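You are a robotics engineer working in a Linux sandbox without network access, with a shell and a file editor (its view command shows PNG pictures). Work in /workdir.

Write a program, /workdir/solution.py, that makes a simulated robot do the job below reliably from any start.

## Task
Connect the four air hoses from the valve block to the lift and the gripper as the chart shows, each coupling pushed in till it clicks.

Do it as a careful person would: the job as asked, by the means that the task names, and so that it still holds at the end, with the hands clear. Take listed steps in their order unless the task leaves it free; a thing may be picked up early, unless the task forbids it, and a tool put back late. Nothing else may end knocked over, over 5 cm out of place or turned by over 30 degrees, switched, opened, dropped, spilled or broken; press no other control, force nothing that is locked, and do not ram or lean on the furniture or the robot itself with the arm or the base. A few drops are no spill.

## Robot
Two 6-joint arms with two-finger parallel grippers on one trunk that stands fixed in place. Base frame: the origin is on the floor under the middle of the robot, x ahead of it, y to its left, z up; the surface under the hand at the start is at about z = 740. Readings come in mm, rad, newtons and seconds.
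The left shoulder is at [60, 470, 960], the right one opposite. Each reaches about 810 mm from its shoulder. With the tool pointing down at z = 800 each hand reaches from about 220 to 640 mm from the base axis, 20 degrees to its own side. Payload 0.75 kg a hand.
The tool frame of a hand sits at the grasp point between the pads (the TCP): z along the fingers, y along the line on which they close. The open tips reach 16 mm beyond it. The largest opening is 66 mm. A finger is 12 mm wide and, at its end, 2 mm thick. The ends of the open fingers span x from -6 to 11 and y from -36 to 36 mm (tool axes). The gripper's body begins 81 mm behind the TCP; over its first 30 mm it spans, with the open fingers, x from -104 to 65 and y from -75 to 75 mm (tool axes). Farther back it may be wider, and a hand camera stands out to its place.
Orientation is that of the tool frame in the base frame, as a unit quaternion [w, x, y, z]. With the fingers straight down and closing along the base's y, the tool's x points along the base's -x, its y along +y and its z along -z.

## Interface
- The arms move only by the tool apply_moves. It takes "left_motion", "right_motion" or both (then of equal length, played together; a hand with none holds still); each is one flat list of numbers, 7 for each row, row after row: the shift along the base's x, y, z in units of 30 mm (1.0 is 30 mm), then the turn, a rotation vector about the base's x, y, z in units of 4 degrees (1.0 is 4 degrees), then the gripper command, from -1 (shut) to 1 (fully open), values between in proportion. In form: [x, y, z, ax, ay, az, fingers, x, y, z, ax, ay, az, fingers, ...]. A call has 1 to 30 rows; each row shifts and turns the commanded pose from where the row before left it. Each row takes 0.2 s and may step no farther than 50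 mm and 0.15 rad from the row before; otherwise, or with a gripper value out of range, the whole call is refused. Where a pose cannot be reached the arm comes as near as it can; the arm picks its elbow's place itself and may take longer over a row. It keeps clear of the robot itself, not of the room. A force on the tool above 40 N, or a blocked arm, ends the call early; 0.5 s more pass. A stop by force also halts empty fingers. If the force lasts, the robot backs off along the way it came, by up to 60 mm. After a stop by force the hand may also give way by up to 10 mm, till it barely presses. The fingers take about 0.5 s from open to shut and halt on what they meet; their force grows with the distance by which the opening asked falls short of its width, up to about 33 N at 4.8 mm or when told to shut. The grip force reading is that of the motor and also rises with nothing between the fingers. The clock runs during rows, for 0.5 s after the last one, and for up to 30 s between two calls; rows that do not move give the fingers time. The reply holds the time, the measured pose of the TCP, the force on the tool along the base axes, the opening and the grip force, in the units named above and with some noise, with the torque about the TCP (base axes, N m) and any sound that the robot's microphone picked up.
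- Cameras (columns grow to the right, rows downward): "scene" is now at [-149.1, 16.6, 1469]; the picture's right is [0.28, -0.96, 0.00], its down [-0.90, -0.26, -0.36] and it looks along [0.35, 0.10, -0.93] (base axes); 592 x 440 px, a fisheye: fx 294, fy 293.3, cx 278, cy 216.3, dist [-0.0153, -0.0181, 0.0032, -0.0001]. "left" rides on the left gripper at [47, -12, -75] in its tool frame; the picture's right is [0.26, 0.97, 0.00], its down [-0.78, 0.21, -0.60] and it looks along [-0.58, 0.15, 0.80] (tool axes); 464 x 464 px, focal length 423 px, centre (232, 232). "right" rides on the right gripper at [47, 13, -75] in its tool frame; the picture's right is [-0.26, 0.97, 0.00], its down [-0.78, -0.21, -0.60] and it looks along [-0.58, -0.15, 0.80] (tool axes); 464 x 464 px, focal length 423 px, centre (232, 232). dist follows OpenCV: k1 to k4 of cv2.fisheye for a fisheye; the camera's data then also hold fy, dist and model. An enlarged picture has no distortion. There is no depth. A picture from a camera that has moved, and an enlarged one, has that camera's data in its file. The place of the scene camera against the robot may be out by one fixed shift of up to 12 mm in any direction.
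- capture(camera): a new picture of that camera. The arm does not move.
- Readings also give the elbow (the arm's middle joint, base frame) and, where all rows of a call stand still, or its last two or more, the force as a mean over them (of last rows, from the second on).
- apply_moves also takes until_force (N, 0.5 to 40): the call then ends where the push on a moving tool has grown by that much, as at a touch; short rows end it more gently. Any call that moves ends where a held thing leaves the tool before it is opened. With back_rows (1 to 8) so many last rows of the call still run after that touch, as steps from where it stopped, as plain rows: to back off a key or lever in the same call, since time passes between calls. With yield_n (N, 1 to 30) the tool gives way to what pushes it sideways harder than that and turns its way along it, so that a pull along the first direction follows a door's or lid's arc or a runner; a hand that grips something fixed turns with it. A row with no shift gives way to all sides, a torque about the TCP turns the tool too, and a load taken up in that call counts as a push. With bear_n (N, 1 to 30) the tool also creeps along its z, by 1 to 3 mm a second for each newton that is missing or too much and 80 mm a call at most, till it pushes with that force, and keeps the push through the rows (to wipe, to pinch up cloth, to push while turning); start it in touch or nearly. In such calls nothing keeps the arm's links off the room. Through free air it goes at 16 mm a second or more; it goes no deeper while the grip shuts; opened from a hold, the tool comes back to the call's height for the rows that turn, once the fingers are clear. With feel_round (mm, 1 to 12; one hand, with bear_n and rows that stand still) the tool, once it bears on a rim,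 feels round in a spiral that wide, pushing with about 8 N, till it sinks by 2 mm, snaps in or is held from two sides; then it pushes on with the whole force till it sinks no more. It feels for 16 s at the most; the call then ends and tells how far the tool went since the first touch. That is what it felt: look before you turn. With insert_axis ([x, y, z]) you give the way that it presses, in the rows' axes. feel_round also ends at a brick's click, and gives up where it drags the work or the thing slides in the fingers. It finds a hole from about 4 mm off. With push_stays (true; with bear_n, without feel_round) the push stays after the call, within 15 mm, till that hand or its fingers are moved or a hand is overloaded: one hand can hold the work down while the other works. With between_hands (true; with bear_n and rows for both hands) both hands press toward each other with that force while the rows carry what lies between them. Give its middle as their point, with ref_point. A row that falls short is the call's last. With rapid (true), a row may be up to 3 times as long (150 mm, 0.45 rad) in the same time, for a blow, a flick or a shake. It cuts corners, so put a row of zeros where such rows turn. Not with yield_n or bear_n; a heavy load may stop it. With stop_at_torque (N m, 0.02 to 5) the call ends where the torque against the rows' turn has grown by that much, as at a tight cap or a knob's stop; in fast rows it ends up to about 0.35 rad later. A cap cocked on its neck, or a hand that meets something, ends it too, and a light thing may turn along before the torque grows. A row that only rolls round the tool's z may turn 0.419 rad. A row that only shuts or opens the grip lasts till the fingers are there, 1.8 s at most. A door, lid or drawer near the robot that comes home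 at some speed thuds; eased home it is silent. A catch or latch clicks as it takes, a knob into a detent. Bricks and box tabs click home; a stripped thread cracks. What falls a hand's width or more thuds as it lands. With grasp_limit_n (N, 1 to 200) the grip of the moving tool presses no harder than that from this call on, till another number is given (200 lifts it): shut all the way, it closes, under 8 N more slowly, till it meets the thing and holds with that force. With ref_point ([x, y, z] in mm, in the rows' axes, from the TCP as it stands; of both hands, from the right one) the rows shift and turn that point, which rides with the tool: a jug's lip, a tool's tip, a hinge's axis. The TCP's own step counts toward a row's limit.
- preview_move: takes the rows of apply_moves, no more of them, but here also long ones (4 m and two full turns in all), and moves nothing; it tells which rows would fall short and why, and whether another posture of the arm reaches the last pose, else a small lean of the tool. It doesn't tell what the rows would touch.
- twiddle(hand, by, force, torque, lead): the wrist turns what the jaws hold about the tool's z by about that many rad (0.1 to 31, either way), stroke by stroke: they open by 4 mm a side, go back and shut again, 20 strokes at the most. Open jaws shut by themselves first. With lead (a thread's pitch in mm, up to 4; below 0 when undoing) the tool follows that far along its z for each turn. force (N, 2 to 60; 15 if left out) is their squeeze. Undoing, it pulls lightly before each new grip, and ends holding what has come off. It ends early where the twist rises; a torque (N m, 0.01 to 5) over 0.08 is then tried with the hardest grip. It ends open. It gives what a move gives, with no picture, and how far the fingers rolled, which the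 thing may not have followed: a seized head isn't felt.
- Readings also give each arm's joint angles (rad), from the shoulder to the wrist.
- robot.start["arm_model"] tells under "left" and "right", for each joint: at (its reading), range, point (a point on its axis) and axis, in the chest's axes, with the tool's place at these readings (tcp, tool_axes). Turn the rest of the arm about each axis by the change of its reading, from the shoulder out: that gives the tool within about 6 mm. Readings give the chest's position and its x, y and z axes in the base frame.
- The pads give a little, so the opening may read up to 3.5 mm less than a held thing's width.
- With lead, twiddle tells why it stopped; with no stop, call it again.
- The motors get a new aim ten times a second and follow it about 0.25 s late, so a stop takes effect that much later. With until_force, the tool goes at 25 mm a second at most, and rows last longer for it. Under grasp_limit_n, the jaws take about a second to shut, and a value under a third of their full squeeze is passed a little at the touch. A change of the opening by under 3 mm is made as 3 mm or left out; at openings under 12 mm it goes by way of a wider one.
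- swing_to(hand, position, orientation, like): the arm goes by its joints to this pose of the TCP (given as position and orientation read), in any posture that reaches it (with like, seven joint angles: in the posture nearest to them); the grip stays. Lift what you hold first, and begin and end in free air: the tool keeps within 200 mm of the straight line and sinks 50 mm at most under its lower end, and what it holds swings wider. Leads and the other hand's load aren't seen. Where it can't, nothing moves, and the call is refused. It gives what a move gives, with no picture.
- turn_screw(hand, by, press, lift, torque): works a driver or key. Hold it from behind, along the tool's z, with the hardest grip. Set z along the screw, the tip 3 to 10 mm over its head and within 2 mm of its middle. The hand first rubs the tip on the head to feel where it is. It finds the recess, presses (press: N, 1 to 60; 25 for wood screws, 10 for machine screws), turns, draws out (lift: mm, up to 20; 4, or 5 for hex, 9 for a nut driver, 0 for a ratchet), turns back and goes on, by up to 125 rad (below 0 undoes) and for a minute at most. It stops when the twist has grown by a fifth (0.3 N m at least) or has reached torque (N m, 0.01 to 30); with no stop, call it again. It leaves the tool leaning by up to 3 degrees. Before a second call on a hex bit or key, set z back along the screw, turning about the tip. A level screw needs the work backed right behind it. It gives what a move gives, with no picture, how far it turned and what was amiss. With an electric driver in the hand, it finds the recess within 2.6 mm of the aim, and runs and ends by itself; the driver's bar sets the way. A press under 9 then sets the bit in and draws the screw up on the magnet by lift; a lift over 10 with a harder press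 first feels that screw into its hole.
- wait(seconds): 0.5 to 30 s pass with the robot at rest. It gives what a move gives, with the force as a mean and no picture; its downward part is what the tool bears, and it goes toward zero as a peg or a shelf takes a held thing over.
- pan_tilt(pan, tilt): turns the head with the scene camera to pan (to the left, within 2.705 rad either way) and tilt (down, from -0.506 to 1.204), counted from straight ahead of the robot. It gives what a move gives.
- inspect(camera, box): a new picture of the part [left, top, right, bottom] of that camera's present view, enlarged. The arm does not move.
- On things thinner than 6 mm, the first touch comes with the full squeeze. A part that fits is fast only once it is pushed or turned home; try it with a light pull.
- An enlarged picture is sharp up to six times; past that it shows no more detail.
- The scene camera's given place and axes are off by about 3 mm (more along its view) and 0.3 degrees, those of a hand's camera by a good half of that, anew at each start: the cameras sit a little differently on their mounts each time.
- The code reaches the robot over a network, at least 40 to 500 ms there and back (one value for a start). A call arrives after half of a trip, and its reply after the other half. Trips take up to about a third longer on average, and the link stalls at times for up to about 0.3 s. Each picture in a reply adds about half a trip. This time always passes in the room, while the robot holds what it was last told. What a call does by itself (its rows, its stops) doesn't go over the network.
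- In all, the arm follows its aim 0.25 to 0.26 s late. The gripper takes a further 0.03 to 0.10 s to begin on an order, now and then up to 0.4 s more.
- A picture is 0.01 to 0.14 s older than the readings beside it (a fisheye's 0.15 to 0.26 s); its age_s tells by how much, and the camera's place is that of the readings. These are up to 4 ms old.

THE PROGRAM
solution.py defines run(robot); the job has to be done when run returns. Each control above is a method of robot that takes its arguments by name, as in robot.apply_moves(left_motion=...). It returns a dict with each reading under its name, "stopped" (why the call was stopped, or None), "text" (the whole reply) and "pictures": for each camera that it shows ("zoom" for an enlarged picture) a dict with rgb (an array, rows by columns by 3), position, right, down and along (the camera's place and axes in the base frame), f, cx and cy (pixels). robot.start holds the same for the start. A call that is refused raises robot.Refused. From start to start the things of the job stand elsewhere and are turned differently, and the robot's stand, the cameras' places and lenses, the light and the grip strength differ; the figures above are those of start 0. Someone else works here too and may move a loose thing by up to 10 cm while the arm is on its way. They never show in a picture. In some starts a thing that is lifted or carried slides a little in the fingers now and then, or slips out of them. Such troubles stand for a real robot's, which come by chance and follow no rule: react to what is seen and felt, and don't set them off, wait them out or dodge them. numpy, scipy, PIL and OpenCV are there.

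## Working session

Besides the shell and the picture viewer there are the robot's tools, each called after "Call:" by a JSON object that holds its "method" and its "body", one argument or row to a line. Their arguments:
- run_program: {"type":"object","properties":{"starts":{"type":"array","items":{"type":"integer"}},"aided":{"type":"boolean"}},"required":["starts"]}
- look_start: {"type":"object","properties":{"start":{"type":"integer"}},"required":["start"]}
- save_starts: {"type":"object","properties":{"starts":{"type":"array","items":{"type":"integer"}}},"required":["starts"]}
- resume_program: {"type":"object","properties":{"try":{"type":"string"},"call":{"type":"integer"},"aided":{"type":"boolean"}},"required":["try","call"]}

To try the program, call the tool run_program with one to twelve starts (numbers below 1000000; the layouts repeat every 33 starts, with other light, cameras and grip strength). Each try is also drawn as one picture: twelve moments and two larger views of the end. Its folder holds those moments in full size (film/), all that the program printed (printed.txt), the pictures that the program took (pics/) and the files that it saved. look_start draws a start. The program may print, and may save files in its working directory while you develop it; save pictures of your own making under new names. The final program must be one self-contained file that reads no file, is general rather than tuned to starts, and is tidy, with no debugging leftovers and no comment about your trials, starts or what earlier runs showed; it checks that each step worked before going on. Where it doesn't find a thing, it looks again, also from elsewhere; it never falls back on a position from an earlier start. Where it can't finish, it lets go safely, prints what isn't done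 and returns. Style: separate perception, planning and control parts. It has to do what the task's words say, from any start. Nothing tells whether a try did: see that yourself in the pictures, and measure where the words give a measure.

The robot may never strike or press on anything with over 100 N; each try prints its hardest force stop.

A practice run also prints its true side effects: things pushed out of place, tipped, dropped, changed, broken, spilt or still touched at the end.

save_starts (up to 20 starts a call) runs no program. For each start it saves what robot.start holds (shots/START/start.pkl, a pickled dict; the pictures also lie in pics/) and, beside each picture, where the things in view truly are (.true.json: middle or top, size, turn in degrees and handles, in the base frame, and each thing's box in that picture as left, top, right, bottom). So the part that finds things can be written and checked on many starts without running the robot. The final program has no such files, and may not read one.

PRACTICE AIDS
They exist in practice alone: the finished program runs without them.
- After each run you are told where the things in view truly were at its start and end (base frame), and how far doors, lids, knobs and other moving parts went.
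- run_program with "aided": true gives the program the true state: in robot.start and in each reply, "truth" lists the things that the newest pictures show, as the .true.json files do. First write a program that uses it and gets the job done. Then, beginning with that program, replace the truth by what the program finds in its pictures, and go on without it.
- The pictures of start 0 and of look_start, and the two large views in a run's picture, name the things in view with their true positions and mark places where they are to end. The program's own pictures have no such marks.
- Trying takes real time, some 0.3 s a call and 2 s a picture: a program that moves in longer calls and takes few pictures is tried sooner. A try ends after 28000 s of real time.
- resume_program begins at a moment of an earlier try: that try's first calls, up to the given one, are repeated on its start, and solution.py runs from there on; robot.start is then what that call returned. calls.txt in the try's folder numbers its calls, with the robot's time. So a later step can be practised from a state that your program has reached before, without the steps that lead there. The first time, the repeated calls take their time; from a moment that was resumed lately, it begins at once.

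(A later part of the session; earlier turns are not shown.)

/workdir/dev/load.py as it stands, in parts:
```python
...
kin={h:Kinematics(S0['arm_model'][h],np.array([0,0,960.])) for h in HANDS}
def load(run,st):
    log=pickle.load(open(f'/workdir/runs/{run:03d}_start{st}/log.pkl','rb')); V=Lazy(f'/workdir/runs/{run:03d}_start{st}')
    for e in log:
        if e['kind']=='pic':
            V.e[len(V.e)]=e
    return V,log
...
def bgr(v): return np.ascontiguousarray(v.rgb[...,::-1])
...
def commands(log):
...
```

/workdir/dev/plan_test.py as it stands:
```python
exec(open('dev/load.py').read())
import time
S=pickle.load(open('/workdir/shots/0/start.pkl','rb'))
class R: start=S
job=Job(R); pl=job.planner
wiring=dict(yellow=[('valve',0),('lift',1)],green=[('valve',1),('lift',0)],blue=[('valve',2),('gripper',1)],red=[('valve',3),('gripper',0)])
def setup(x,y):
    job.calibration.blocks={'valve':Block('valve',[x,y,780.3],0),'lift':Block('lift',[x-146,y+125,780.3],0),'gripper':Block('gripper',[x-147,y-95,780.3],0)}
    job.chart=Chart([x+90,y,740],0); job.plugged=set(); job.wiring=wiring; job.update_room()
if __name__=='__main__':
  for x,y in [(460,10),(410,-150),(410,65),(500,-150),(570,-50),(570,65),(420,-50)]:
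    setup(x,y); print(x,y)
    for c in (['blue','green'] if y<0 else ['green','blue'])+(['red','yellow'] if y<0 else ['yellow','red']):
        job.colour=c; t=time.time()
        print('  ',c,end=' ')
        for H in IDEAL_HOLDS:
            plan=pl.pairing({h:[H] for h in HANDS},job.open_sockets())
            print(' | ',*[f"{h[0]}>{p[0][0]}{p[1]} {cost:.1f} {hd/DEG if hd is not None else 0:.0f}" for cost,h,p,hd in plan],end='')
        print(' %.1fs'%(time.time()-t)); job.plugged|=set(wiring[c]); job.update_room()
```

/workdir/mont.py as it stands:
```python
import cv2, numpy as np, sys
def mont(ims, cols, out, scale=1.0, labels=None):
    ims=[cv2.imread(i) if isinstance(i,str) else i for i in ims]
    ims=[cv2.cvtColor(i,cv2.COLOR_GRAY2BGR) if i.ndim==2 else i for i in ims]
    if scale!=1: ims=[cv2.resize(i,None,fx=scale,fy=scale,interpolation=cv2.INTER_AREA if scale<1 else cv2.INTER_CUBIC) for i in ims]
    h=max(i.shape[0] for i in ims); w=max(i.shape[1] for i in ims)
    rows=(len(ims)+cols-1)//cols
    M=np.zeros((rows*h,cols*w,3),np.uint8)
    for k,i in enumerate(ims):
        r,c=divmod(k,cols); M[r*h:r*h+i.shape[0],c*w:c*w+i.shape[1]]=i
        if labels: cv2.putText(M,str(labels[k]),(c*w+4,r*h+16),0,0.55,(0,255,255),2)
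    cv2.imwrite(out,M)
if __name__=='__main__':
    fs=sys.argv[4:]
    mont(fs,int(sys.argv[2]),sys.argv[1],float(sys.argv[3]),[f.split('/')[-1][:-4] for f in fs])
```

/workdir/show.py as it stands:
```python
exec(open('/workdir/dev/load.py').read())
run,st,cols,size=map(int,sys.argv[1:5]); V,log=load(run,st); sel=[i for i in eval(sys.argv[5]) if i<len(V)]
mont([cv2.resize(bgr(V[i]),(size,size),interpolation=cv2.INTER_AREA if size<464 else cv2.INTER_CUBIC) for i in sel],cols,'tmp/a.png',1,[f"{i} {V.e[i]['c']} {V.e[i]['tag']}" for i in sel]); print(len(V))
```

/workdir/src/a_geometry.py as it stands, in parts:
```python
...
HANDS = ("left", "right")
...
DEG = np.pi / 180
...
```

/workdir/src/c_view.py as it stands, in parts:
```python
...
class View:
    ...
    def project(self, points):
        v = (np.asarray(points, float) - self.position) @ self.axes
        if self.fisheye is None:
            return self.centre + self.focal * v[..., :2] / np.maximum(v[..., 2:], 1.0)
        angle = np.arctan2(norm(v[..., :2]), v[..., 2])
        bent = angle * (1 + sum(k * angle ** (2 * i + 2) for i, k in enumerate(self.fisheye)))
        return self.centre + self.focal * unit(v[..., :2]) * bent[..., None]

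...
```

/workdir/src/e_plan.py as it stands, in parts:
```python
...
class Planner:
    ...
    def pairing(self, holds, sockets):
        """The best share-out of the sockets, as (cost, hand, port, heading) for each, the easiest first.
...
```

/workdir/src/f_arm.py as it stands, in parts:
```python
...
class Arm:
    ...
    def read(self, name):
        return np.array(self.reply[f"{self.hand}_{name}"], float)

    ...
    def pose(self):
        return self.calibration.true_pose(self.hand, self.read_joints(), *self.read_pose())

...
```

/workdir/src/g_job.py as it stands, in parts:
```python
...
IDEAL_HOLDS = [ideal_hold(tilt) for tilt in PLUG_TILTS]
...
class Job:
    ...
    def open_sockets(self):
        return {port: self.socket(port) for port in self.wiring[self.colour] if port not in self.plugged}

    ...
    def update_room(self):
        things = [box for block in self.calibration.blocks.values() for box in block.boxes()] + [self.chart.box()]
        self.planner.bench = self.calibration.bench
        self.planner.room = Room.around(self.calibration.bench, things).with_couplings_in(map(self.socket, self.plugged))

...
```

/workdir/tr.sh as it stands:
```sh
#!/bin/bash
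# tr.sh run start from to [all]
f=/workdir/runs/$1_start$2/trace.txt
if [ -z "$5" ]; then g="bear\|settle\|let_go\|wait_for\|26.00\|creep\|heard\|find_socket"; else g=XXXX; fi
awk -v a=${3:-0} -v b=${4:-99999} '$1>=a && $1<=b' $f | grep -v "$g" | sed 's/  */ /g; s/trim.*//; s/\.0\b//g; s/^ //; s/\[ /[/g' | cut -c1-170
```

Call:
{"method": "resume_program", "body": {
  "try": "021_start17",
  "call": 116,
  "aided": true
}}

```text
start 17: the program ran to its end; ended at 341 s after 49 calls; force stops 0; side effects: air blue hose a is still touched; picture: runs/022_start17/film.png
truly, at the start (base frame, mm): yellow hose middle [477.0, 282.0, 743.0]; yellow coupling middle [365.0, 285.0, 746.0], turned -78.0 degrees; yellow coupling middle [376.0, 234.0, 746.0], turned -78.0 degrees; green hose middle [262.0, -339.0, 744.0]; blue hose middle [393.0, 140.0, 743.0]; blue coupling middle [282.0, 133.0, 746.0], turned -73.0 degrees; blue coupling middle [297.0, 83.0, 746.0], turned -73.0 degrees; red hose middle [430.0, -461.0, 743.0]; red coupling middle [325.0, -500.0, 746.0], turned -56.0 degrees; red coupling middle [354.0, -543.0, 746.0], turned -56.0 degrees; hose chart middle [649.0, -189.0, 873.0], turned -71.0 degrees
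truly, at the end (base frame, mm): yellow hose middle [477.0, 282.0, 743.0]; yellow coupling middle [365.0, 285.0, 746.0], turned -78.0 degrees; yellow coupling middle [376.0, 234.0, 746.0], turned -78.0 degrees; green hose middle [262.0, -339.0, 744.0]; blue hose middle [388.0, -247.0, 884.0]; blue coupling middle [289.0, -265.0, 810.0], turned 131.0 degrees; red coupling middle [325.0, -500.0, 746.0], turned -56.0 degrees; red coupling middle [354.0, -543.0, 746.0], turned -56.0 degrees; hose chart middle [649.0, -189.0, 873.0], turned -71.0 degrees
] F[-2. -1. 13.] T[289.0, -265.0, 812.0] [788.0, 837.0] 1
20 f10 d[0.1 0.4 2.3] F[-1. -2. 13.] T[289.0, -264.0, 812.0] [788.0, 837.0] 1
21 f11 d[0.2 0.4 2.2] F[-1. -1. 14.] T[289.0, -264.0, 812.0] [788.0, 837.0] 1
22 f12 d[0.1 0.4 1.8] F[-0. -2. 14.] T[289.0, -264.0, 812.0] [787.0, 837.0] 1
23 f13 d[0.  0.4 1.7] F[-1. -1. 16.] T[289.0, -264.0, 812.0] [787.0, 836.0] 1
24 f14 d[0.1 0.4 1.5] F[-1. -2. 18.] T[289.0, -264.0, 812.0] [787.0, 836.0] 1
   ! heard: snap
25 f15 d[ 0.1  0.4 -2.7] F[ 0.  4. 10.] T[289.0, -264.0, 808.0] [783.0, 832.0] 1
26 f0 d[-0.1  0.7 -2.6] F[ 1.  3. -4.] T[289.0, -264.0, 808.0] [783.0, 832.0] 1
27 f0 d[-0.1  0.7 -2.6] F[ 1.  2. -4.] T[289.0, -264.0, 808.0] [783.0, 832.0] 1
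28 f-4 d[-0.1  0.5 -0.8] F[  5.   4. -10.] T[289.0, -265.0, 809.0] [784.0, 834.0] 1
29 f-6 d[-0.   0.4 -0.2] F[  7.   4. -12.] T[289.0, -265.0, 810.0] [785.0, 835.0] 2
30 f-8 d[-0.3  0.5  0.8] F[  6.   4. -14.] T[289.0, -265.0, 811.0] [786.0, 836.0] 2
   ! heard: pop
31 f-10 d[-0.2  0.6  8.8] F[ 3. -2. -2.] T[289.0, -265.0, 819.0] [794.0, 844.0] 3
32 f0 d[-1.1 -0.1  9.4] F[ 2.  1. -2.] T[288.0, -265.0, 820.0] [795.0, 844.0] 2
33 f6 d[-0.3  0.1  7.6] F[0. 2. 4.] T[289.0, -265.0, 818.0] [793.0, 843.0] 1
34 f7 d[-0.3  0.2  6.7] F[-1.  1.  7.] T[289.0, -265.0, 817.0] [792.0, 842.0] 1
35 f8 d[-0.2  0.3  6.6] F[-1.  1.  7.] T[289.0, -265.0, 817.0] [792.0, 841.0] 1
36 f9 d[0.1 0.1 4.3] F[0. 4. 5.] T[289.0, -265.0, 814.0] [790.0, 839.0] 1
37 f10 d[0.1 0.2 2.8] F[-0. -0. 12.] T[289.0, -265.0, 813.0] [788.0, 838.0] 2
38 f11 d[0.1 0.2 2.5] F[-1.  1. 13.] T[289.0, -265.0, 813.0] [788.0, 837.0] 2
39 f12 d[0.1 0.2 2.4] F[-1.  1. 13.] T[289.0, -265.0, 812.0] [788.0, 837.0] 2
40 f13 d[0.2 0.1 2. ] F[-0.  2. 13.] T[289.0, -265.0, 812.0] [788.0, 837.0] 2
41 f14 d[0.1 0.2 1.8] F[ 0.  1. 15.] T[289.0, -265.0, 812.0] [787.0, 837.0] 2
42 f15 d[0.  0.3 1.4] F[ 0.  1. 18.] T[289.0, -265.0, 812.0] [787.0, 836.0] 2
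   ! heard: snap
43 f16 d[ 0.1  0.  -1.8] F[ 0.  5. 13.] T[289.0, -264.0, 808.0] [784.0, 833.0] 1
44 f14 d[ 0.   0.1 -2.6] F[ 0.  3. 16.] T[289.0, -264.0, 808.0] [783.0, 832.0] 1
45 f18 d[ 0.4  0.1 -2.8] F[-1. -0. 24.] T[289.0, -264.0, 808.0] [783.0, 832.0] 1
46 f22 d[ 0.5  0.1 -2.7] F[ 0. -1. 26.] T[289.0, -264.0, 808.0] [783.0, 832.0] 1
47 f0 d[ 0.2  0.3 -2.6] F[ 3.  4. -5.] T[289.0, -264.0, 808.0] [783.0, 832.0] 2
48 f-8 d[ 0.   0.4 -0.3] F[  5.   3. -12.] T[289.0, -265.0, 810.0] [785.0, 835.0] 2
49 f0 d[-0.1  0.2 -0.2] F[ 4.  5. -8.] T[289.0, -265.0, 810.0] [785.0, 835.0] 2
```

```bash
cd /workdir; head -22 runs/022_start17/printed.txt; grep -h -B3 -A8 "heard" runs/01[4-9]*/printed.txt | cut -c1-170 | head -90
```

```text
1 f4 d[ 0.2 -0.1 -0.1] F[-2. -2.  8.] T[289.0, -265.0, 810.0] [785.0, 835.0] 2
2 f6 d[ 0.1 -0.1 -0.2] F[-1. -2. 10.] T[289.0, -265.0, 810.0] [785.0, 835.0] 2
3 f8 d[ 0.4  0.2 -1.7] F[-1. -1.  9.] T[289.0, -265.0, 808.0] [784.0, 833.0] 2
4 f10 d[ 0.2  0.1 -2.3] F[-3. -3. 14.] T[289.0, -265.0, 808.0] [783.0, 832.0] 2
5 f12 d[ 0.2  0.  -2.4] F[-4. -3. 19.] T[289.0, -265.0, 808.0] [783.0, 832.0] 2
6 f14 d[ 0.3  0.2 -2.5] F[-2. -3. 21.] T[289.0, -264.0, 808.0] [783.0, 832.0] 1
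7 f16 d[ 0.3  0.2 -2.5] F[-2. -2. 22.] T[289.0, -264.0, 808.0] [783.0, 832.0] 1
8 f18 d[ 0.3  0.2 -2.6] F[-3. -2. 25.] T[289.0, -264.0, 808.0] [783.0, 832.0] 1
9 f0 d[ 0.   0.5 -2.5] F[-0.  1. -1.] T[289.0, -264.0, 808.0] [783.0, 832.0] 1
10 f-4 d[ 0.   0.4 -2.4] F[ 4.  2. -9.] T[289.0, -264.0, 808.0] [783.0, 832.0] 1
11 f-6 d[-0.   0.5 -1.6] F[  4.   3. -11.] T[289.0, -265.0, 808.0] [784.0, 833.0] 2
12 f-8 d[-0.1  0.7 -1. ] F[  4.   3. -13.] T[289.0, -265.0, 809.0] [784.0, 834.0] 2
13 f-10 d[-0.1  0.7  0.8] F[  5.   1. -12.] T[289.0, -265.0, 811.0] [786.0, 836.0] 2
14 f-12 d[-0.1  0.4  5.8] F[ 2. -3. -8.] T[289.0, -265.0, 816.0] [791.0, 841.0] 3
   ! heard: pop
15 f0 d[-0.1  0.4  7.1] F[ 1. -0.  1.] T[289.0, -265.0, 817.0] [792.0, 842.0] 2
16 f6 d[-0.2  0.2  4.5] F[-0.  1.  3.] T[289.0, -265.0, 815.0] [790.0, 839.0] 1
17 f7 d[-0.1  0.3  3.4] F[-2. -2.  8.] T[289.0, -264.0, 814.0] [789.0, 838.0] 1
18 f8 d[0.2 0.5 2.5] F[-2. -2. 11.] T[289.0, -264.0, 813.0] [788.0, 838.0] 1
19 f9 d[0.1 0.4 2.3] F[-2. -1. 13.] T[289.0, -265.0, 812.0] [788.0, 837.0] 1
20 f10 d[0.1 0.4 2.3] F[-1. -2. 13.] T[289.0, -264.0, 812.0] [788.0, 837.0] 1
21 f11 d[0.2 0.4 2.2] F[-1. -1. 14.] T[289.0, -264.0, 812.0] [788.0, 837.0] 1
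12 T 484 35 812 1 at [ 0.3 -0.  -8.8] [ 0.1 -0.2 -0.2] F [-4.5  4.2 16.7] 12.4
13 T 484 35 812 1 at [ 0.3 -0.1 -9. ] [ 0.1 -0.2 -0.2] F [-5.4  5.9 18. ] 12.4
14 T 484 35 811 1 at [ 0.3  0.  -9.1] [ 0.1 -0.2 -0.3] F [-3.   2.9 16.9] 12.4
   ! 13 108.5 heard: snap
15 T 484 35 808 1 at [ -0.2   0.3 -12.9] [ 0.2 -0.3 -0.2] F [-0.4  0.4 15.7] 12.4
7.5 T 484 35 808 1 at [  0.    0.1 -13.1] [ 0.  -0.3 -0.3] F [-3.9  5.  12.1] 12.4
0 T 484 35 808 1 at [  0.1   0.  -13.1] [ 0.  -0.4 -0.5] F [-2.9  3.3  3.3] 12.4
-3 T 484 35 808 1 at [ -0.1   0.  -13.1] [-0.2 -0.2 -0.2] F [0.8 1.7 0.7] 12.4
-6 T 484 35 808 1 at [ -0.2  -0.1 -13.1] [-0.2  0.  -0.2] F [-2.8  1.2 -2. ] 12.4
-9 T 484 35 808 1 at [ -0.2  -0.1 -13.1] [-0.2  0.1 -0.2] F [-3.5  3.4 -5.3] 12.4
-12 T 484 35 808 1 at [ -0.2  -0.1 -13.1] [-0.1  0.2 -0.1] F [-1.4  2.5 -7.7] 12.4
-15 T 484 35 808 1 at [ -0.1  -0.1 -12.8] [-0.2  0.4 -0. ] F [-4.4  5.2 -9.7] 12.4
--
[337.0, 20.0, 992.0] 2
held [-3.51 -0.    8.31] [-5.08  1.04  9.14] [ 0.81 -0.02  0.59] 11.0
[ 0.76  0.76  1.49  1.82  0.32 -2.06]
   ! 82 182.6 heard: snap
17 T 484 -15 808 1 at [ -0.8  -1.6 -11.7] [0.5 0.1 0.3] F [ 0.5 -1.9 14.9] 12.4
[ 0.59  0.41  2.2   1.77  0.7  -2.47]
21 T 339 -113 811 3 at [  0.7   0.8 -10.2] [-0.6 -0.8  0.5] F [-4.8 -1.2 25.4] 10.8
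   ! 104 219.5 heard: snap
call 112
held [ 1.32  0.   11.9 ] [ 1.65 -0.4  11.23] [0.84 0.   0.54] 12.6
[346.0, -28.0, 990.0] 5
held [-1.46  0.    7.58] [1.42 0.66 8.47] [0.77 0.04 0.63] 6.0
[ 0.98  0.79  1.42  1.52 -0.38 -1.25]
21 T 485 36 812 4 at [  2.8   1.3 -11. ] [ 0.4  0.2 -0. ] F [-3.8 -6.  22.9] 12.4
[ 0.51  0.35  2.25  1.61  0.71 -2.35]
21 T 335 185 812 2 at [ -0.6   0.4 -16.9] [ 0.3 -0.5 -0.2] F [-6.2  8.9 30.9] 5.8
--
[336.0, -12.0, 997.0] 2
held [-3.1   0.    8.47] [-2.8  -0.59  9.65] [0.8  0.01 0.6 ] 11.0
[ 0.88  0.71  1.56  1.4   0.61 -1.89]
   ! 318 689.4 heard: snap
21 T 339 -57 808 2 at [ -1.1  -0.5 -12.8] [ 0.7 -0.5  0.1] F [ 3.1 -6.6 14.6] 10.8
[ 0.48  0.76  1.5   1.33  0.87 -2.01]
   ! 339 728.4 heard: snap
17 T 484 -65 808 1 at [  0.2   1.  -15.6] [-0.4 -0.2  0.3] F [-2.5 -1.1 16.3] 12.4
call 349
```

```bash
cd /workdir; ./tr.sh 021 0 326 340 all; ls runs/021_start0/film; python3 show.py 21 0 4 400 "[81,82,83,85]"
```

```text
329 685.2 p82 check_hold left -> C[2.4 -0.4 13.5][0.81 -0. 0.58] tilt35.5 along3.2 tip[25.2 -0.4 29.7]
329 685.2 p82 plug left (valve 0) -1.18
332 696.3 p82 settle 1 miss[-2.1 -0.2 -1.1] 
333 696.3 p83 check_hold left -> C[2.8 -0.1 14.9][0.85 -0.01 0.53] tilt32.2 along2 tip[26.5 -0.3 29.8]
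334 696.3 p84 find_socket V83 [488.4 79.3 797.4] -> [488.7 77.4 798.8] [0.3 -1.9 1.3]
339 708.7 p84 settle 5 miss[1.2 -0.2 0.6] 
340 710.7 p84 creep left 5 -> None miss[1.4 0.1 1.8]
00_0s.png
01_25s.png
02_74s.png
03_100s.png
04_158s.png
05_198s.png
06_279s.png
07_346s.png
08_488s.png
09_603s.png
10_792s.png
11_877s.png
105
```

View /workdir/tmp/a.png

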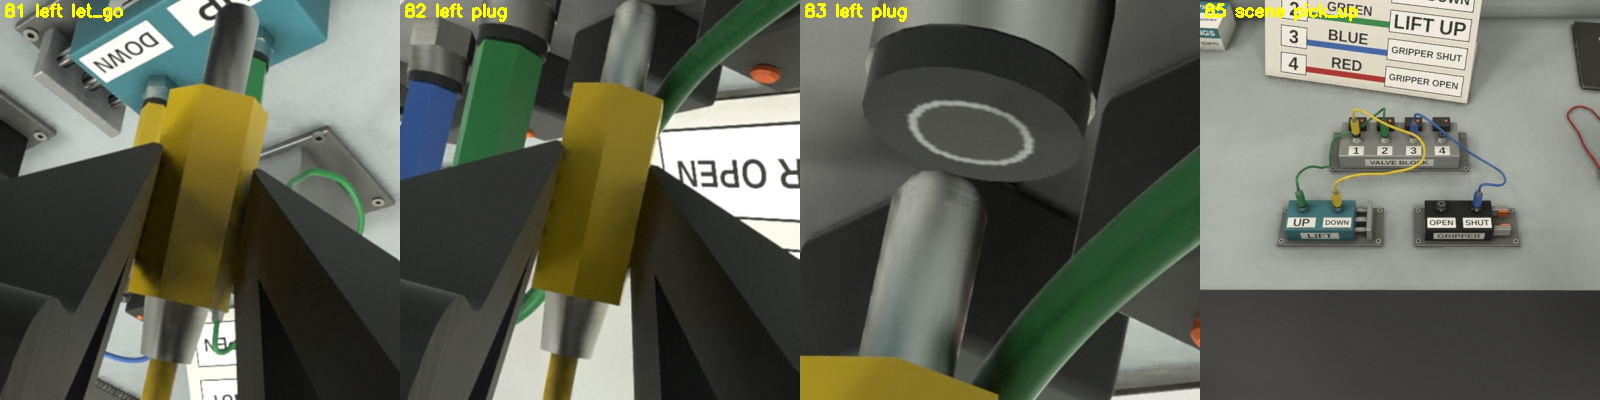

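```bash
cd /workdir; cat > tmp/t1.py <<'E'
exec(open('/workdir/dev/load.py').read())
V,log=load(21,0)
ims=[]
for i in (45,65,85):
    v=V[i]; u=v.project([410,10,810]).astype(int); im=bgr(v)[max(u[1]-130,0):u[1]+110,u[0]-170:u[0]+170]; ims.append(cv2.resize(im,(600,424),interpolation=cv2.INTER_CUBIC))
    print([(t['name'],t['centre'],t.get('size'),t.get('foot_top_z')) for t in v.e['truth'] if 'hose' in t['name']])
for f in ('08_488s','09_603s','11_877s'): ims.append(cv2.resize(cv2.imread(f'runs/021_start0/film/{f}.png'),(600,424),interpolation=cv2.INTER_AREA))
mont(ims,3,'tmp/a.png')
E
python3 tmp/t1.py
```

```text
[('yellow hose', [364.0, 342.0, 743.0], None, None), ('green hose', [441.0, 116.0, 817.0], None, None), ('blue hose', [485.0, 265.0, 743.0], None, None), ('red hose', [530.0, -354.0, 743.0], None, None)]
[('yellow hose', [364.0, 342.0, 743.0], None, None), ('green hose', [441.0, 116.0, 817.0], None, None), ('blue hose', [415.0, -107.0, 821.0], None, None), ('red hose', [530.0, -354.0, 743.0], None, None)]
[('yellow hose', [402.0, 35.0, 857.0], None, None), ('green hose', [440.0, 111.0, 812.0], None, None), ('blue hose', [415.0, -107.0, 821.0], None, None), ('red hose', [530.0, -354.0, 743.0], None, None)]
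```

View /workdir/tmp/a.png

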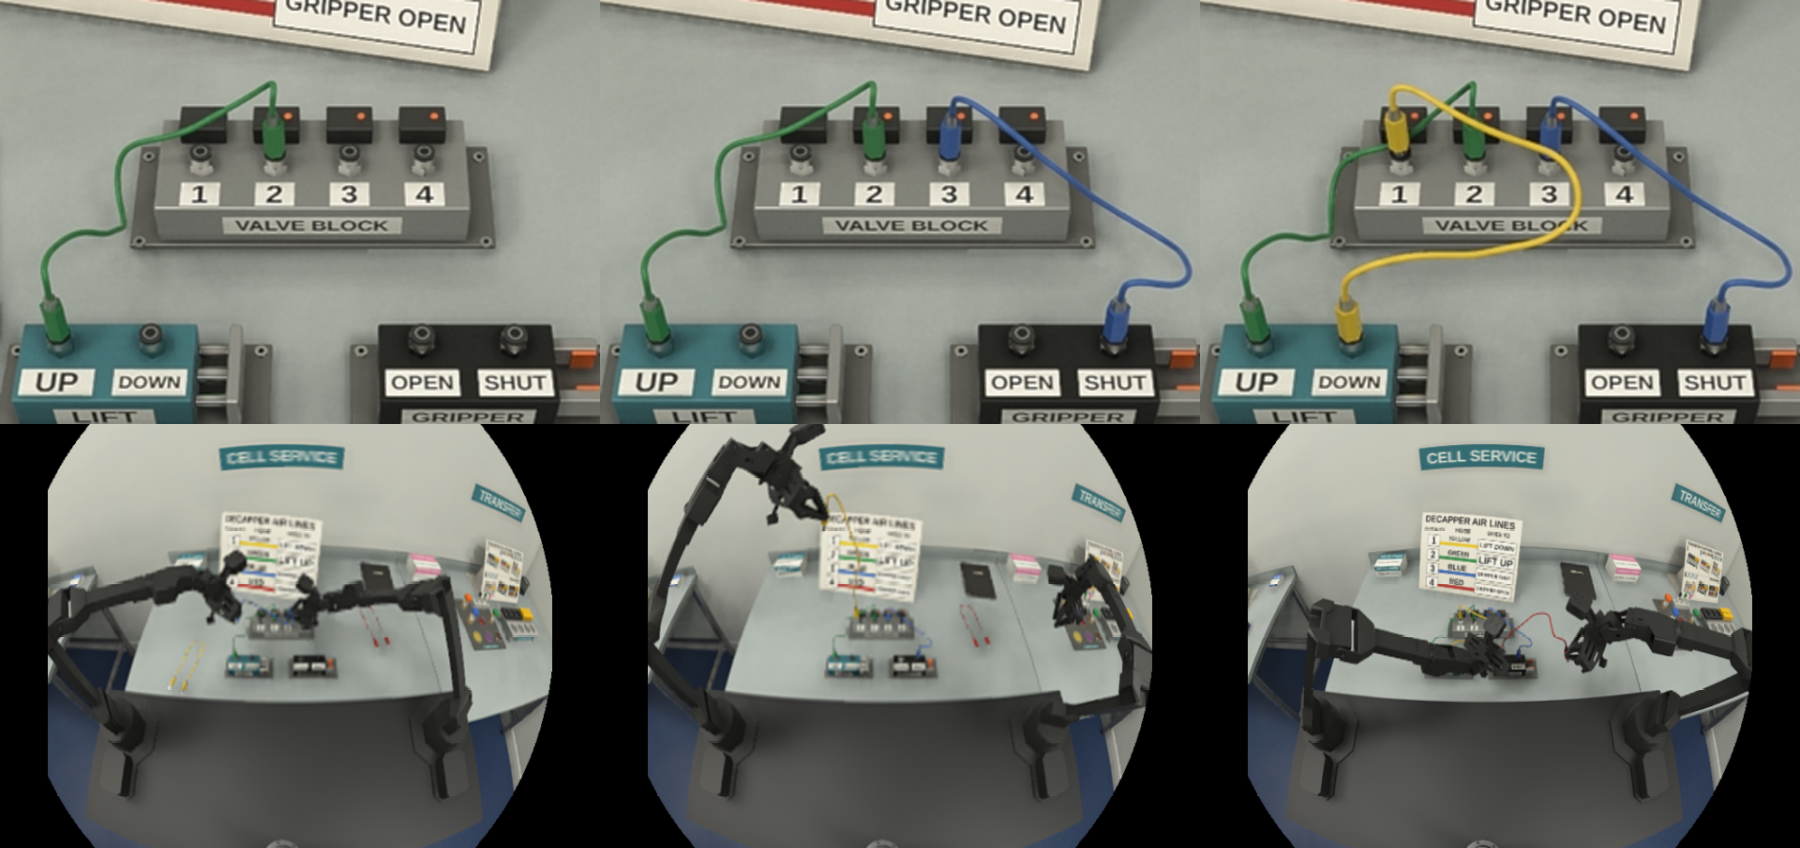

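```bash
cd /workdir; cat > tmp/t1.py <<'E'
__name__='x'
exec(open('dev/plan_test.py').read())
N=dict(Y='yellow',G='green',B='blue',R='red')
for x,y in [(460,10),(410,-150),(410,65),(500,-150),(570,-50),(570,65),(420,-50)]:
  print(x,y)
  for order in ('GBYR','YGRB','RBYG','YGBR','RBGY'):
    setup(x,y); print('  ',order,end=' ')
    for c in map(N.get,order):
        job.colour=c
        plan=pl.pairing({h:IDEAL_HOLDS[:1] for h in HANDS},job.open_sockets())
        print(' | ',*[f"{h[0]}>{p[0][0]}{p[1]} {cost:.1f} {hd/DEG if hd is not None else 0:3.0f}" for cost,h,p,hd in sorted(plan,key=lambda s:s[2])],end='')
        job.plugged|=set(wiring[c]); job.update_room()
    print()
E
python3 tmp/t1.py
```

```text
460 10
   GBYR  |  l>l0 0.6 -78 r>v1 0.4  25 |  l>g1 0.4 -90 r>v2 0.4  72 |  r>l1 0.4  89 l>v0 0.4 -67 |  l>g0 0.9 -112 r>v3 0.4  69
   YGRB  |  r>l1 0.4  89 l>v0 0.4 -67 |  l>l0 0.6 -78 r>v1 0.4  25 |  l>g0 0.9 -112 r>v3 0.4  69 |  r>g1 0.4  77 l>v2 1.5  -4
   RBYG  |  l>g0 0.4 -87 r>v3 0.4  69 |  r>g1 0.4  77 l>v2 0.4 -74 |  r>l1 0.9  44 l>v0 0.4 -67 |  l>l0 0.6 -78 r>v1 2.0   5
   YGBR  |  r>l1 0.4  89 l>v0 0.4 -67 |  l>l0 0.6 -78 r>v1 0.4  25 |  l>g1 0.4 -90 r>v2 0.4  72 |  l>g0 0.9 -112 r>v3 0.4  69
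   RBGY  |  l>g0 0.4 -87 r>v3 0.4  69 |  r>g1 0.4  77 l>v2 0.4 -74 |  r>l0 0.6  86 l>v1 0.4 -21 |  r>l1 0.9  44 l>v0 0.4 -67
410 -150
   GBYR  |  l>l0 0.4 -89 r>v1 0.4  23 |  l>g1 100.0   0 r>v2 0.4  58 |  r>l1 0.4  86 l>v0 0.4 -81 |  l>g0 3.6 -82 r>v3 0.4  58
   YGRB  |  l>l1 0.4 -91 r>v0 0.4  67 |  l>l0 0.4 -89 r>v1 0.4  23 |  l>g0 3.6 -82 r>v3 0.4  58 |  r>g1 1.1 101 l>v2 100.0   0
   RBYG  |  l>g0 1.5 -87 r>v3 0.4  58 |  r>g1 1.1 101 l>v2 3.1 -70 |  l>l1 0.4 -91 r>v0 0.9  22 |  l>l0 0.4 -89 r>v1 0.9   3
   YGBR  |  l>l1 0.4 -91 r>v0 0.4  67 |  l>l0 0.4 -89 r>v1 0.4  23 |  l>g1 100.0   0 r>v2 0.4  58 |  l>g0 3.6 -82 r>v3 0.4  58
   RBGY  |  l>g0 1.5 -87 r>v3 0.4  58 |  r>g1 1.1 101 l>v2 3.1 -70 |  l>l0 0.4 -89 r>v1 0.8  -2 |  r>l1 0.9 111 l>v0 0.4 -81
410 65
   GBYR  |  l>l0 0.9 -98 r>v1 0.5  81 |  l>g1 0.4 -92 r>v2 0.4  79 |  r>l1 0.5  95 l>v0 0.4 -61 |  l>g0 0.8 -109 r>v3 0.4  76
   YGRB  |  r>l1 0.5  95 l>v0 0.4 -61 |  l>l0 0.9 -98 r>v1 0.5  81 |  l>g0 0.8 -109 r>v3 0.4  76 |  r>g1 0.4  86 l>v2 1.2  -4
   RBYG  |  r>g0 0.4  89 l>v3 0.4 -77 |  r>g1 0.4  86 l>v2 0.4 -74 |  r>l1 1.6 110 l>v0 0.4 -61 |  l>l0 0.9 -98 r>v1 4.5  11
   YGBR  |  r>l1 0.5  95 l>v0 0.4 -61 |  l>l0 0.9 -98 r>v1 0.5  81 |  l>g1 0.4 -92 r>v2 0.4  79 |  l>g0 0.8 -109 r>v3 0.4  76
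   RBGY  |  r>g0 0.4  89 l>v3 0.4 -77 |  r>g1 0.4  86 l>v2 0.4 -74 |  r>l0 1.6  87 l>v1 0.4 -25 |  r>l1 1.6 110 l>v0 0.4 -61
500 -150
   GBYR  |  l>l0 0.4 -81 r>v1 0.4  62 |  l>g1 100.0   0 r>v2 0.4  12 |  r>l1 0.4  73 l>v0 1.2 -65 |  l>g0 4.3 -65 r>v3 0.5  58
   YGRB  |  l>l1 0.4 -84 r>v0 0.4  65 |  l>l0 0.4 -81 r>v1 0.4  62 |  l>g0 4.3 -65 r>v3 0.4  48 |  r>g1 0.7  72 l>v2 100.0   0
   RBYG  |  l>g0 4.2 -65 r>v3 0.4  48 |  r>g1 0.7  72 l>v2 100.0   0 |  l>l1 0.4 -84 r>v0 0.9  15 |  l>l0 0.4 -81 r>v1 0.8   2
   YGBR  |  l>l1 0.4 -84 r>v0 0.4  65 |  l>l0 0.4 -81 r>v1 0.4  62 |  l>g1 100.0   0 r>v2 0.4  12 |  l>g0 4.3 -65 r>v3 0.5  58
   RBGY  |  l>g0 4.2 -65 r>v3 0.4  48 |  r>g1 0.7  72 l>v2 100.0   0 |  l>l0 0.4 -81 r>v1 0.6   2 |  r>l1 0.4  33 l>v0 1.2 -65
570 -50
   GBYR  |  l>l0 0.4 -63 r>v1 0.6  20 |  l>g1 3.8 -64 r>v2 0.4  61 |  r>l1 0.4  78 l>v0 0.6 -60 |  l>g0 0.9 -37 r>v3 0.4  58
   YGRB  |  r>l1 0.4  78 l>v0 0.6 -60 |  l>l0 0.4 -63 r>v1 0.6  20 |  l>g0 0.9 -37 r>v3 0.4  58 |  r>g1 0.4  17 l>v2 100.0   0
   RBYG  |  l>g0 0.9 -77 r>v3 0.4  58 |  r>g1 0.4  17 l>v2 100.0   0 |  r>l1 0.4  28 l>v0 0.6 -60 |  l>l0 0.4 -63 r>v1 2.5   5
   YGBR  |  r>l1 0.4  78 l>v0 0.6 -60 |  l>l0 0.4 -63 r>v1 0.6  20 |  l>g1 3.8 -64 r>v2 0.4  61 |  l>g0 0.9 -37 r>v3 0.4  58
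   RBGY  |  l>g0 0.9 -77 r>v3 0.4  58 |  r>g1 0.4  17 l>v2 100.0   0 |  r>l0 0.6  36 l>v1 1.9 -28 |  r>l1 0.4  28 l>v0 0.6 -60
570 65
   GBYR  |  r>l0 100.0   0 l>v1 0.4 -10 |  r>g1 0.4  72 l>v2 1.8  -4 |  r>l1 2.7  48 l>v0 0.5 -57 |  l>g0 0.4 -26 r>v3 0.9  61
   YGRB  |  r>l1 2.7  48 l>v0 0.4 -57 |  l>l0 0.4 -58 r>v1 100.0   0 |  l>g0 0.4 -26 r>v3 0.9  61 |  r>g1 0.4  72 l>v2 1.9  -4
   RBYG  |  l>g0 0.4 -76 r>v3 0.9  61 |  r>g1 0.4  72 l>v2 0.6 -59 |  r>l1 2.7  48 l>v0 0.4 -57 |  l>l0 0.4 -58 r>v1 100.0   0
   YGBR  |  r>l1 2.7  48 l>v0 0.4 -57 |  l>l0 0.4 -58 r>v1 100.0   0 |  r>g1 0.4  72 l>v2 1.8  -4 |  l>g0 0.4 -26 r>v3 0.9  61
   RBGY  |  l>g0 0.4 -76 r>v3 0.9  61 |  r>g1 0.4  72 l>v2 0.6 -59 |  r>l0 100.0   0 l>v1 0.4 -10 |  r>l1 2.7  48 l>v0 0.5 -57
420 -50
   GBYR  |  r>l0 0.4  92 l>v1 0.4 -77 |  l>g1 0.6 -90 r>v2 0.4  66 |  r>l1 0.4  90 l>v0 0.4 -74 |  l>g0 0.9 -113 r>v3 0.4  62
   YGRB  |  l>l1 0.4 -81 r>v0 0.4  77 |  l>l0 0.5 -82 r>v1 0.4  24 |  l>g0 0.9 -113 r>v3 0.4  62 |  r>g1 0.7  91 l>v2 3.5  -5
   RBYG  |  l>g0 0.4 -93 r>v3 0.4  62 |  r>g1 0.7  91 l>v2 0.4 -80 |  r>l1 0.8 110 l>v0 0.4 -74 |  l>l0 0.5 -82 r>v1 1.1   4
   YGBR  |  l>l1 0.4 -81 r>v0 0.4  77 |  l>l0 0.5 -82 r>v1 0.4  24 |  l>g1 0.6 -90 r>v2 0.4  66 |  l>g0 0.9 -113 r>v3 0.4  62
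   RBGY  |  l>g0 0.4 -93 r>v3 0.4  62 |  r>g1 0.7  91 l>v2 0.4 -80 |  r>l0 0.4  92 l>v1 0.4 -77 |  r>l1 0.8 110 l>v0 0.4 -74
```

```bash
cd /workdir; ./tr.sh 021 17 118 300 | grep -v "look_for.*-> ((V[0-9 V]*) ())" | cut -c1-210 | head -50
```

```text
119 271 p38 connect green
119 271 p38 pick_up 
133 294.4 p47 look_for right [227.8 -251.2 740.2] 240 -> ((V44 V45 V46) (C[208.2 -305.3 746.1][-0.99 -0.15 -0.01] C[200.5 -254.1 746.1][-0.99 -0.14 -0.03])) 
166 383.5 p61 ! stopped in row 10 (right hand): the arm was blocked; the commanded pose is now the measured one
166 383.5 p61 SETBACK stopped in row 10 (right hand): the arm was blocked; the commanded pose is now the measured one
166 383.5 p61 recover 
169 389.9 p61 pick_up 
183 413.2 p70 look_for right [227.8 -251.2 740.2] 240 -> ((V67 V68 V69) (C[208.2 -305.3 744.7][-0.99 -0.15 -0.01] C[200.4 -254. 745.3][-0.99 -0.14 -0.01])) 
217 503.4 p85 take G(r in[0.01 0. -1. ] t21 f-1 o32 c205.4) C[208.2 -305.3 744.7][-0.99 -0.15 -0.01] (V67 V68 V69)
224 525 p86 grip right 0 -> 12.50 miss[-1.3 -0.2 0.6]
225 529.1 p86 take_other_end right
256 631.2 p106 look_for left [330. -70. 955.2] 200 -> ((V104 V105) (C[313.8 -52. 993.7][0.57 -0.31 -0.76])) 
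256 631.2 p106 take G(l in[-0.48 -0.88 0. ] t35 f1 o32 c4.3) C[313.8 -52. 993.7][0.57 -0.31 -0.76] (V104 V105)
263 648.8 p107 grip left 0 -> 12.40 miss[0.4 -1.9 0.6]
265 650.6 p108 check_hold left -> C[3.1 -0.2 10.8][0.81 -0. 0.59] tilt35.8 along4.2 tip[25.8 -0.2 27.2]
266 650.6 p109 check_hold right -> C[6.1 -1. 13.8][-0.95 -0. 0.3 ] tilt162.4 along2.2 tip[-20.6 -1.1 22.2]
266 650.6 p109 take_other_end left
```

View /workdir/tmp/lay.png

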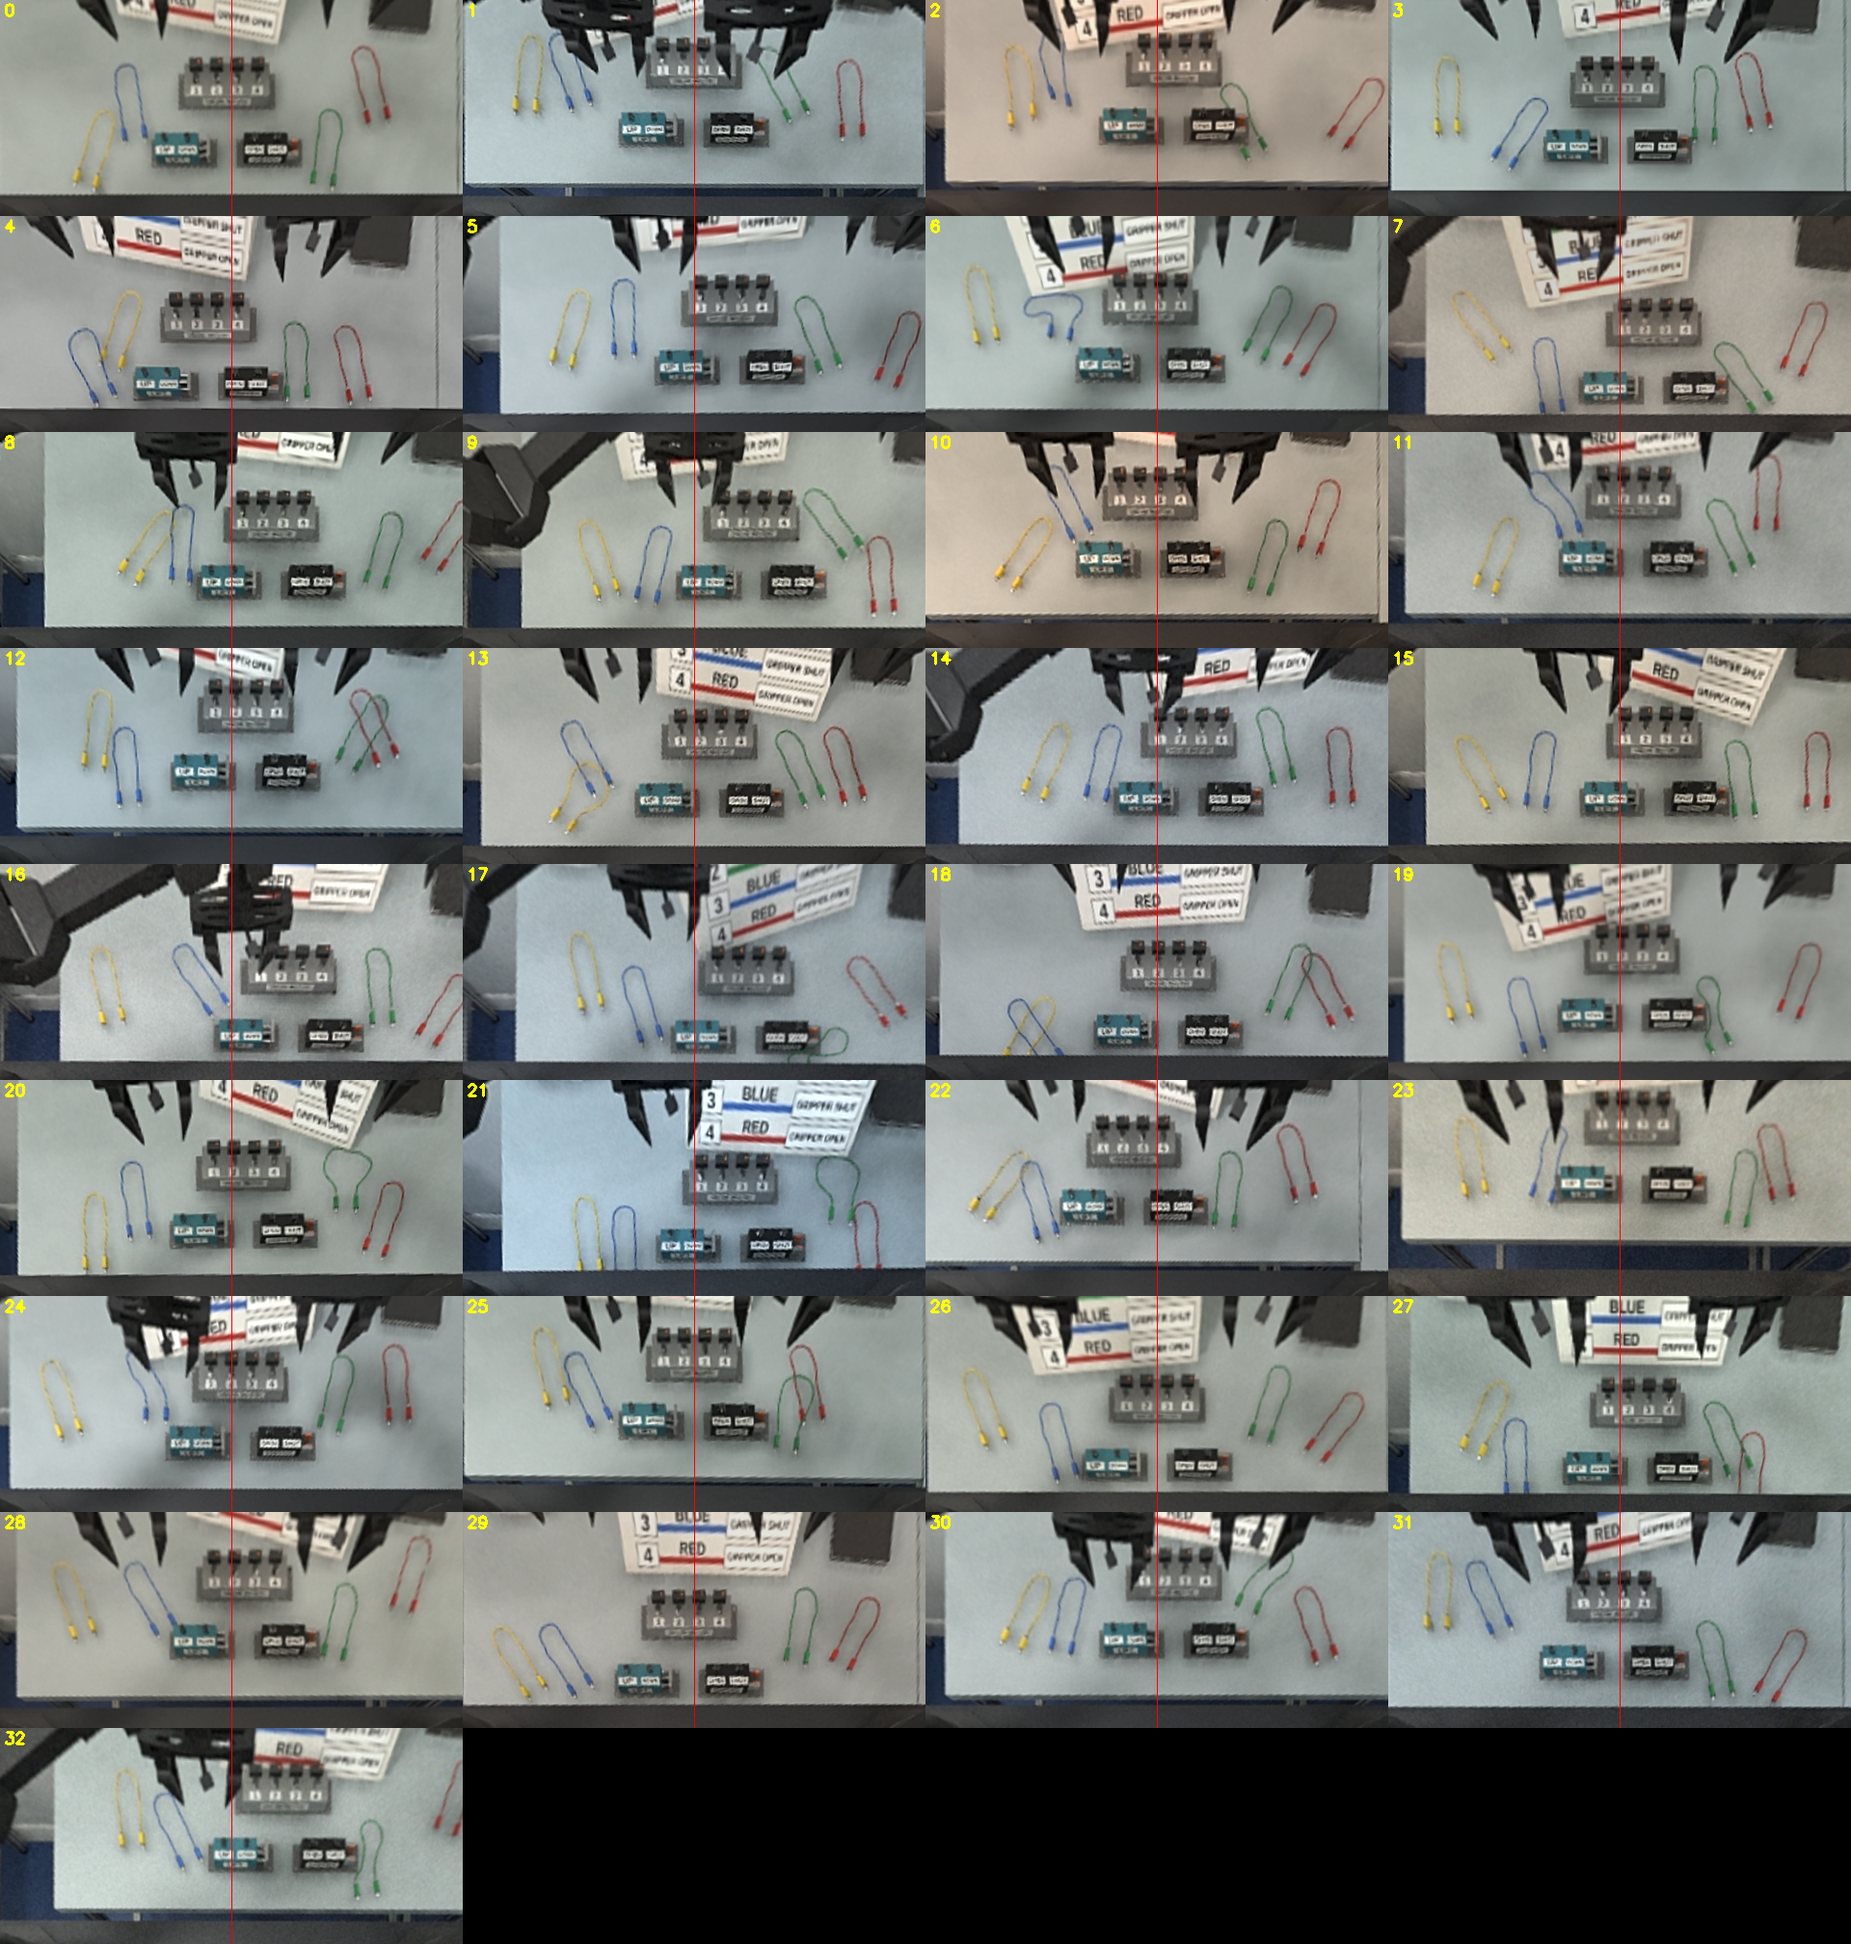

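```bash
cd /workdir; cat > tmp/t1.py <<'E'
exec(open('/workdir/dev/load.py').read())
V,log=load(21,17)
for e,h,Q in commands(log):
    if e['n']==166:
        for q in Q[:14:2]+Q[-1:]: print(q, kin[h].pose(q)[0].round())
        print({k:np.round(v,2) for k,v in e['r'].items() if k.startswith('right')and k[6:] in('position','joint angles','contact_force')}); break
print(kin['right'].low,kin['right'].high)
for i in range(108,len(V)):
    e=V.e[i]
    if e['c']!='scene' or V.e[i-1]['c']!='scene': print(i,e['n'],e['c'],e['tag'],[(t['name'][6:],t['centre'],t.get('tilt')) for t in e['truth'] or [] if 'green' in t['name']],e['tool']['left'][0].round())
    if i>135: break
E
python3 tmp/t1.py; ls runs/021_start17/film
```

```text
[ 0.43  0.56  1.36  0.01  1.66 -0.03] [ 430. -296.  901.]
[ 0.35  0.54  1.39  0.01  1.64 -0.03] [ 438. -331.  901.]
[ 0.21  0.51  1.44  0.01  1.62 -0.02] [ 444. -386.  900.]
[ 0.07  0.48  1.5   0.01  1.6  -0.02] [ 442. -441.  900.]
[-0.02  0.46  1.53  0.01  1.58 -0.02] [ 436. -476.  899.]
[-0.04  0.45  1.54  0.01  1.58 -0.02] [ 435. -482.  899.]
[-0.04  0.45  1.54  0.01  1.58 -0.02] [ 435. -482.  899.]
{'right_position': array([ 425.8, -380.5,  881.7]), 'right_contact_force': array([-6.2,  2.3, -0.2]), 'right_joint angles': array([ 0.19,  0.51,  0.  ,  1.53,  0.09,  1.57, -0.03])}
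[-3.05 -1.82  0.03 -3.05 -1.83 -3.05] [3.05 1.22 3.11 3.05 2.2  3.05]
108 266 right take [('hose', [301.0, -39.0, 1177.0], None), ('coupling', [314.0, -54.0, 993.0], 41), ('coupling', [345.0, -49.0, 1350.0], 146)] [ 312.  -44. 1001.]
109 272 scene let_go [('hose', [333.0, 95.0, 1137.0], None), ('coupling', [307.0, 103.0, 1263.0], 15), ('coupling', [333.0, 97.0, 956.0], 50)] [ 304.  104. 1276.]
127 296 right let_go [('hose', [330.0, 94.0, 1138.0], None), ('coupling', [308.0, 103.0, 1264.0], 15), ('coupling', [327.0, 95.0, 957.0], 49)] [ 304.  104. 1277.]
128 298 right let_go [('hose', [330.0, 94.0, 1138.0], None), ('coupling', [308.0, 102.0, 1264.0], 15), ('coupling', [327.0, 95.0, 957.0], 49)] [ 304.  104. 1277.]
129 300 right let_go [('hose', [330.0, 94.0, 1138.0], None), ('coupling', [308.0, 102.0, 1264.0], 15), ('coupling', [327.0, 95.0, 957.0], 49)] [ 304.  104. 1277.]
130 302 right let_go [('hose', [330.0, 94.0, 1138.0], None), ('coupling', [308.0, 102.0, 1264.0], 15), ('coupling', [327.0, 95.0, 957.0], 49)] [ 304.  104. 1277.]
131 310 scene take_other_end [('hose', [332.0, 97.0, 1137.0], None), ('coupling', [310.0, 105.0, 1264.0], 15), ('coupling', [328.0, 98.0, 956.0], 49)] [ 306.  107. 1277.]
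00_0s.png
01_46s.png
02_76s.png
03_123s.png
04_184s.png
05_235s.png
06_329s.png
07_413s.png
08_581s.png
09_809s.png
10_904s.png
11_1025s.png
```

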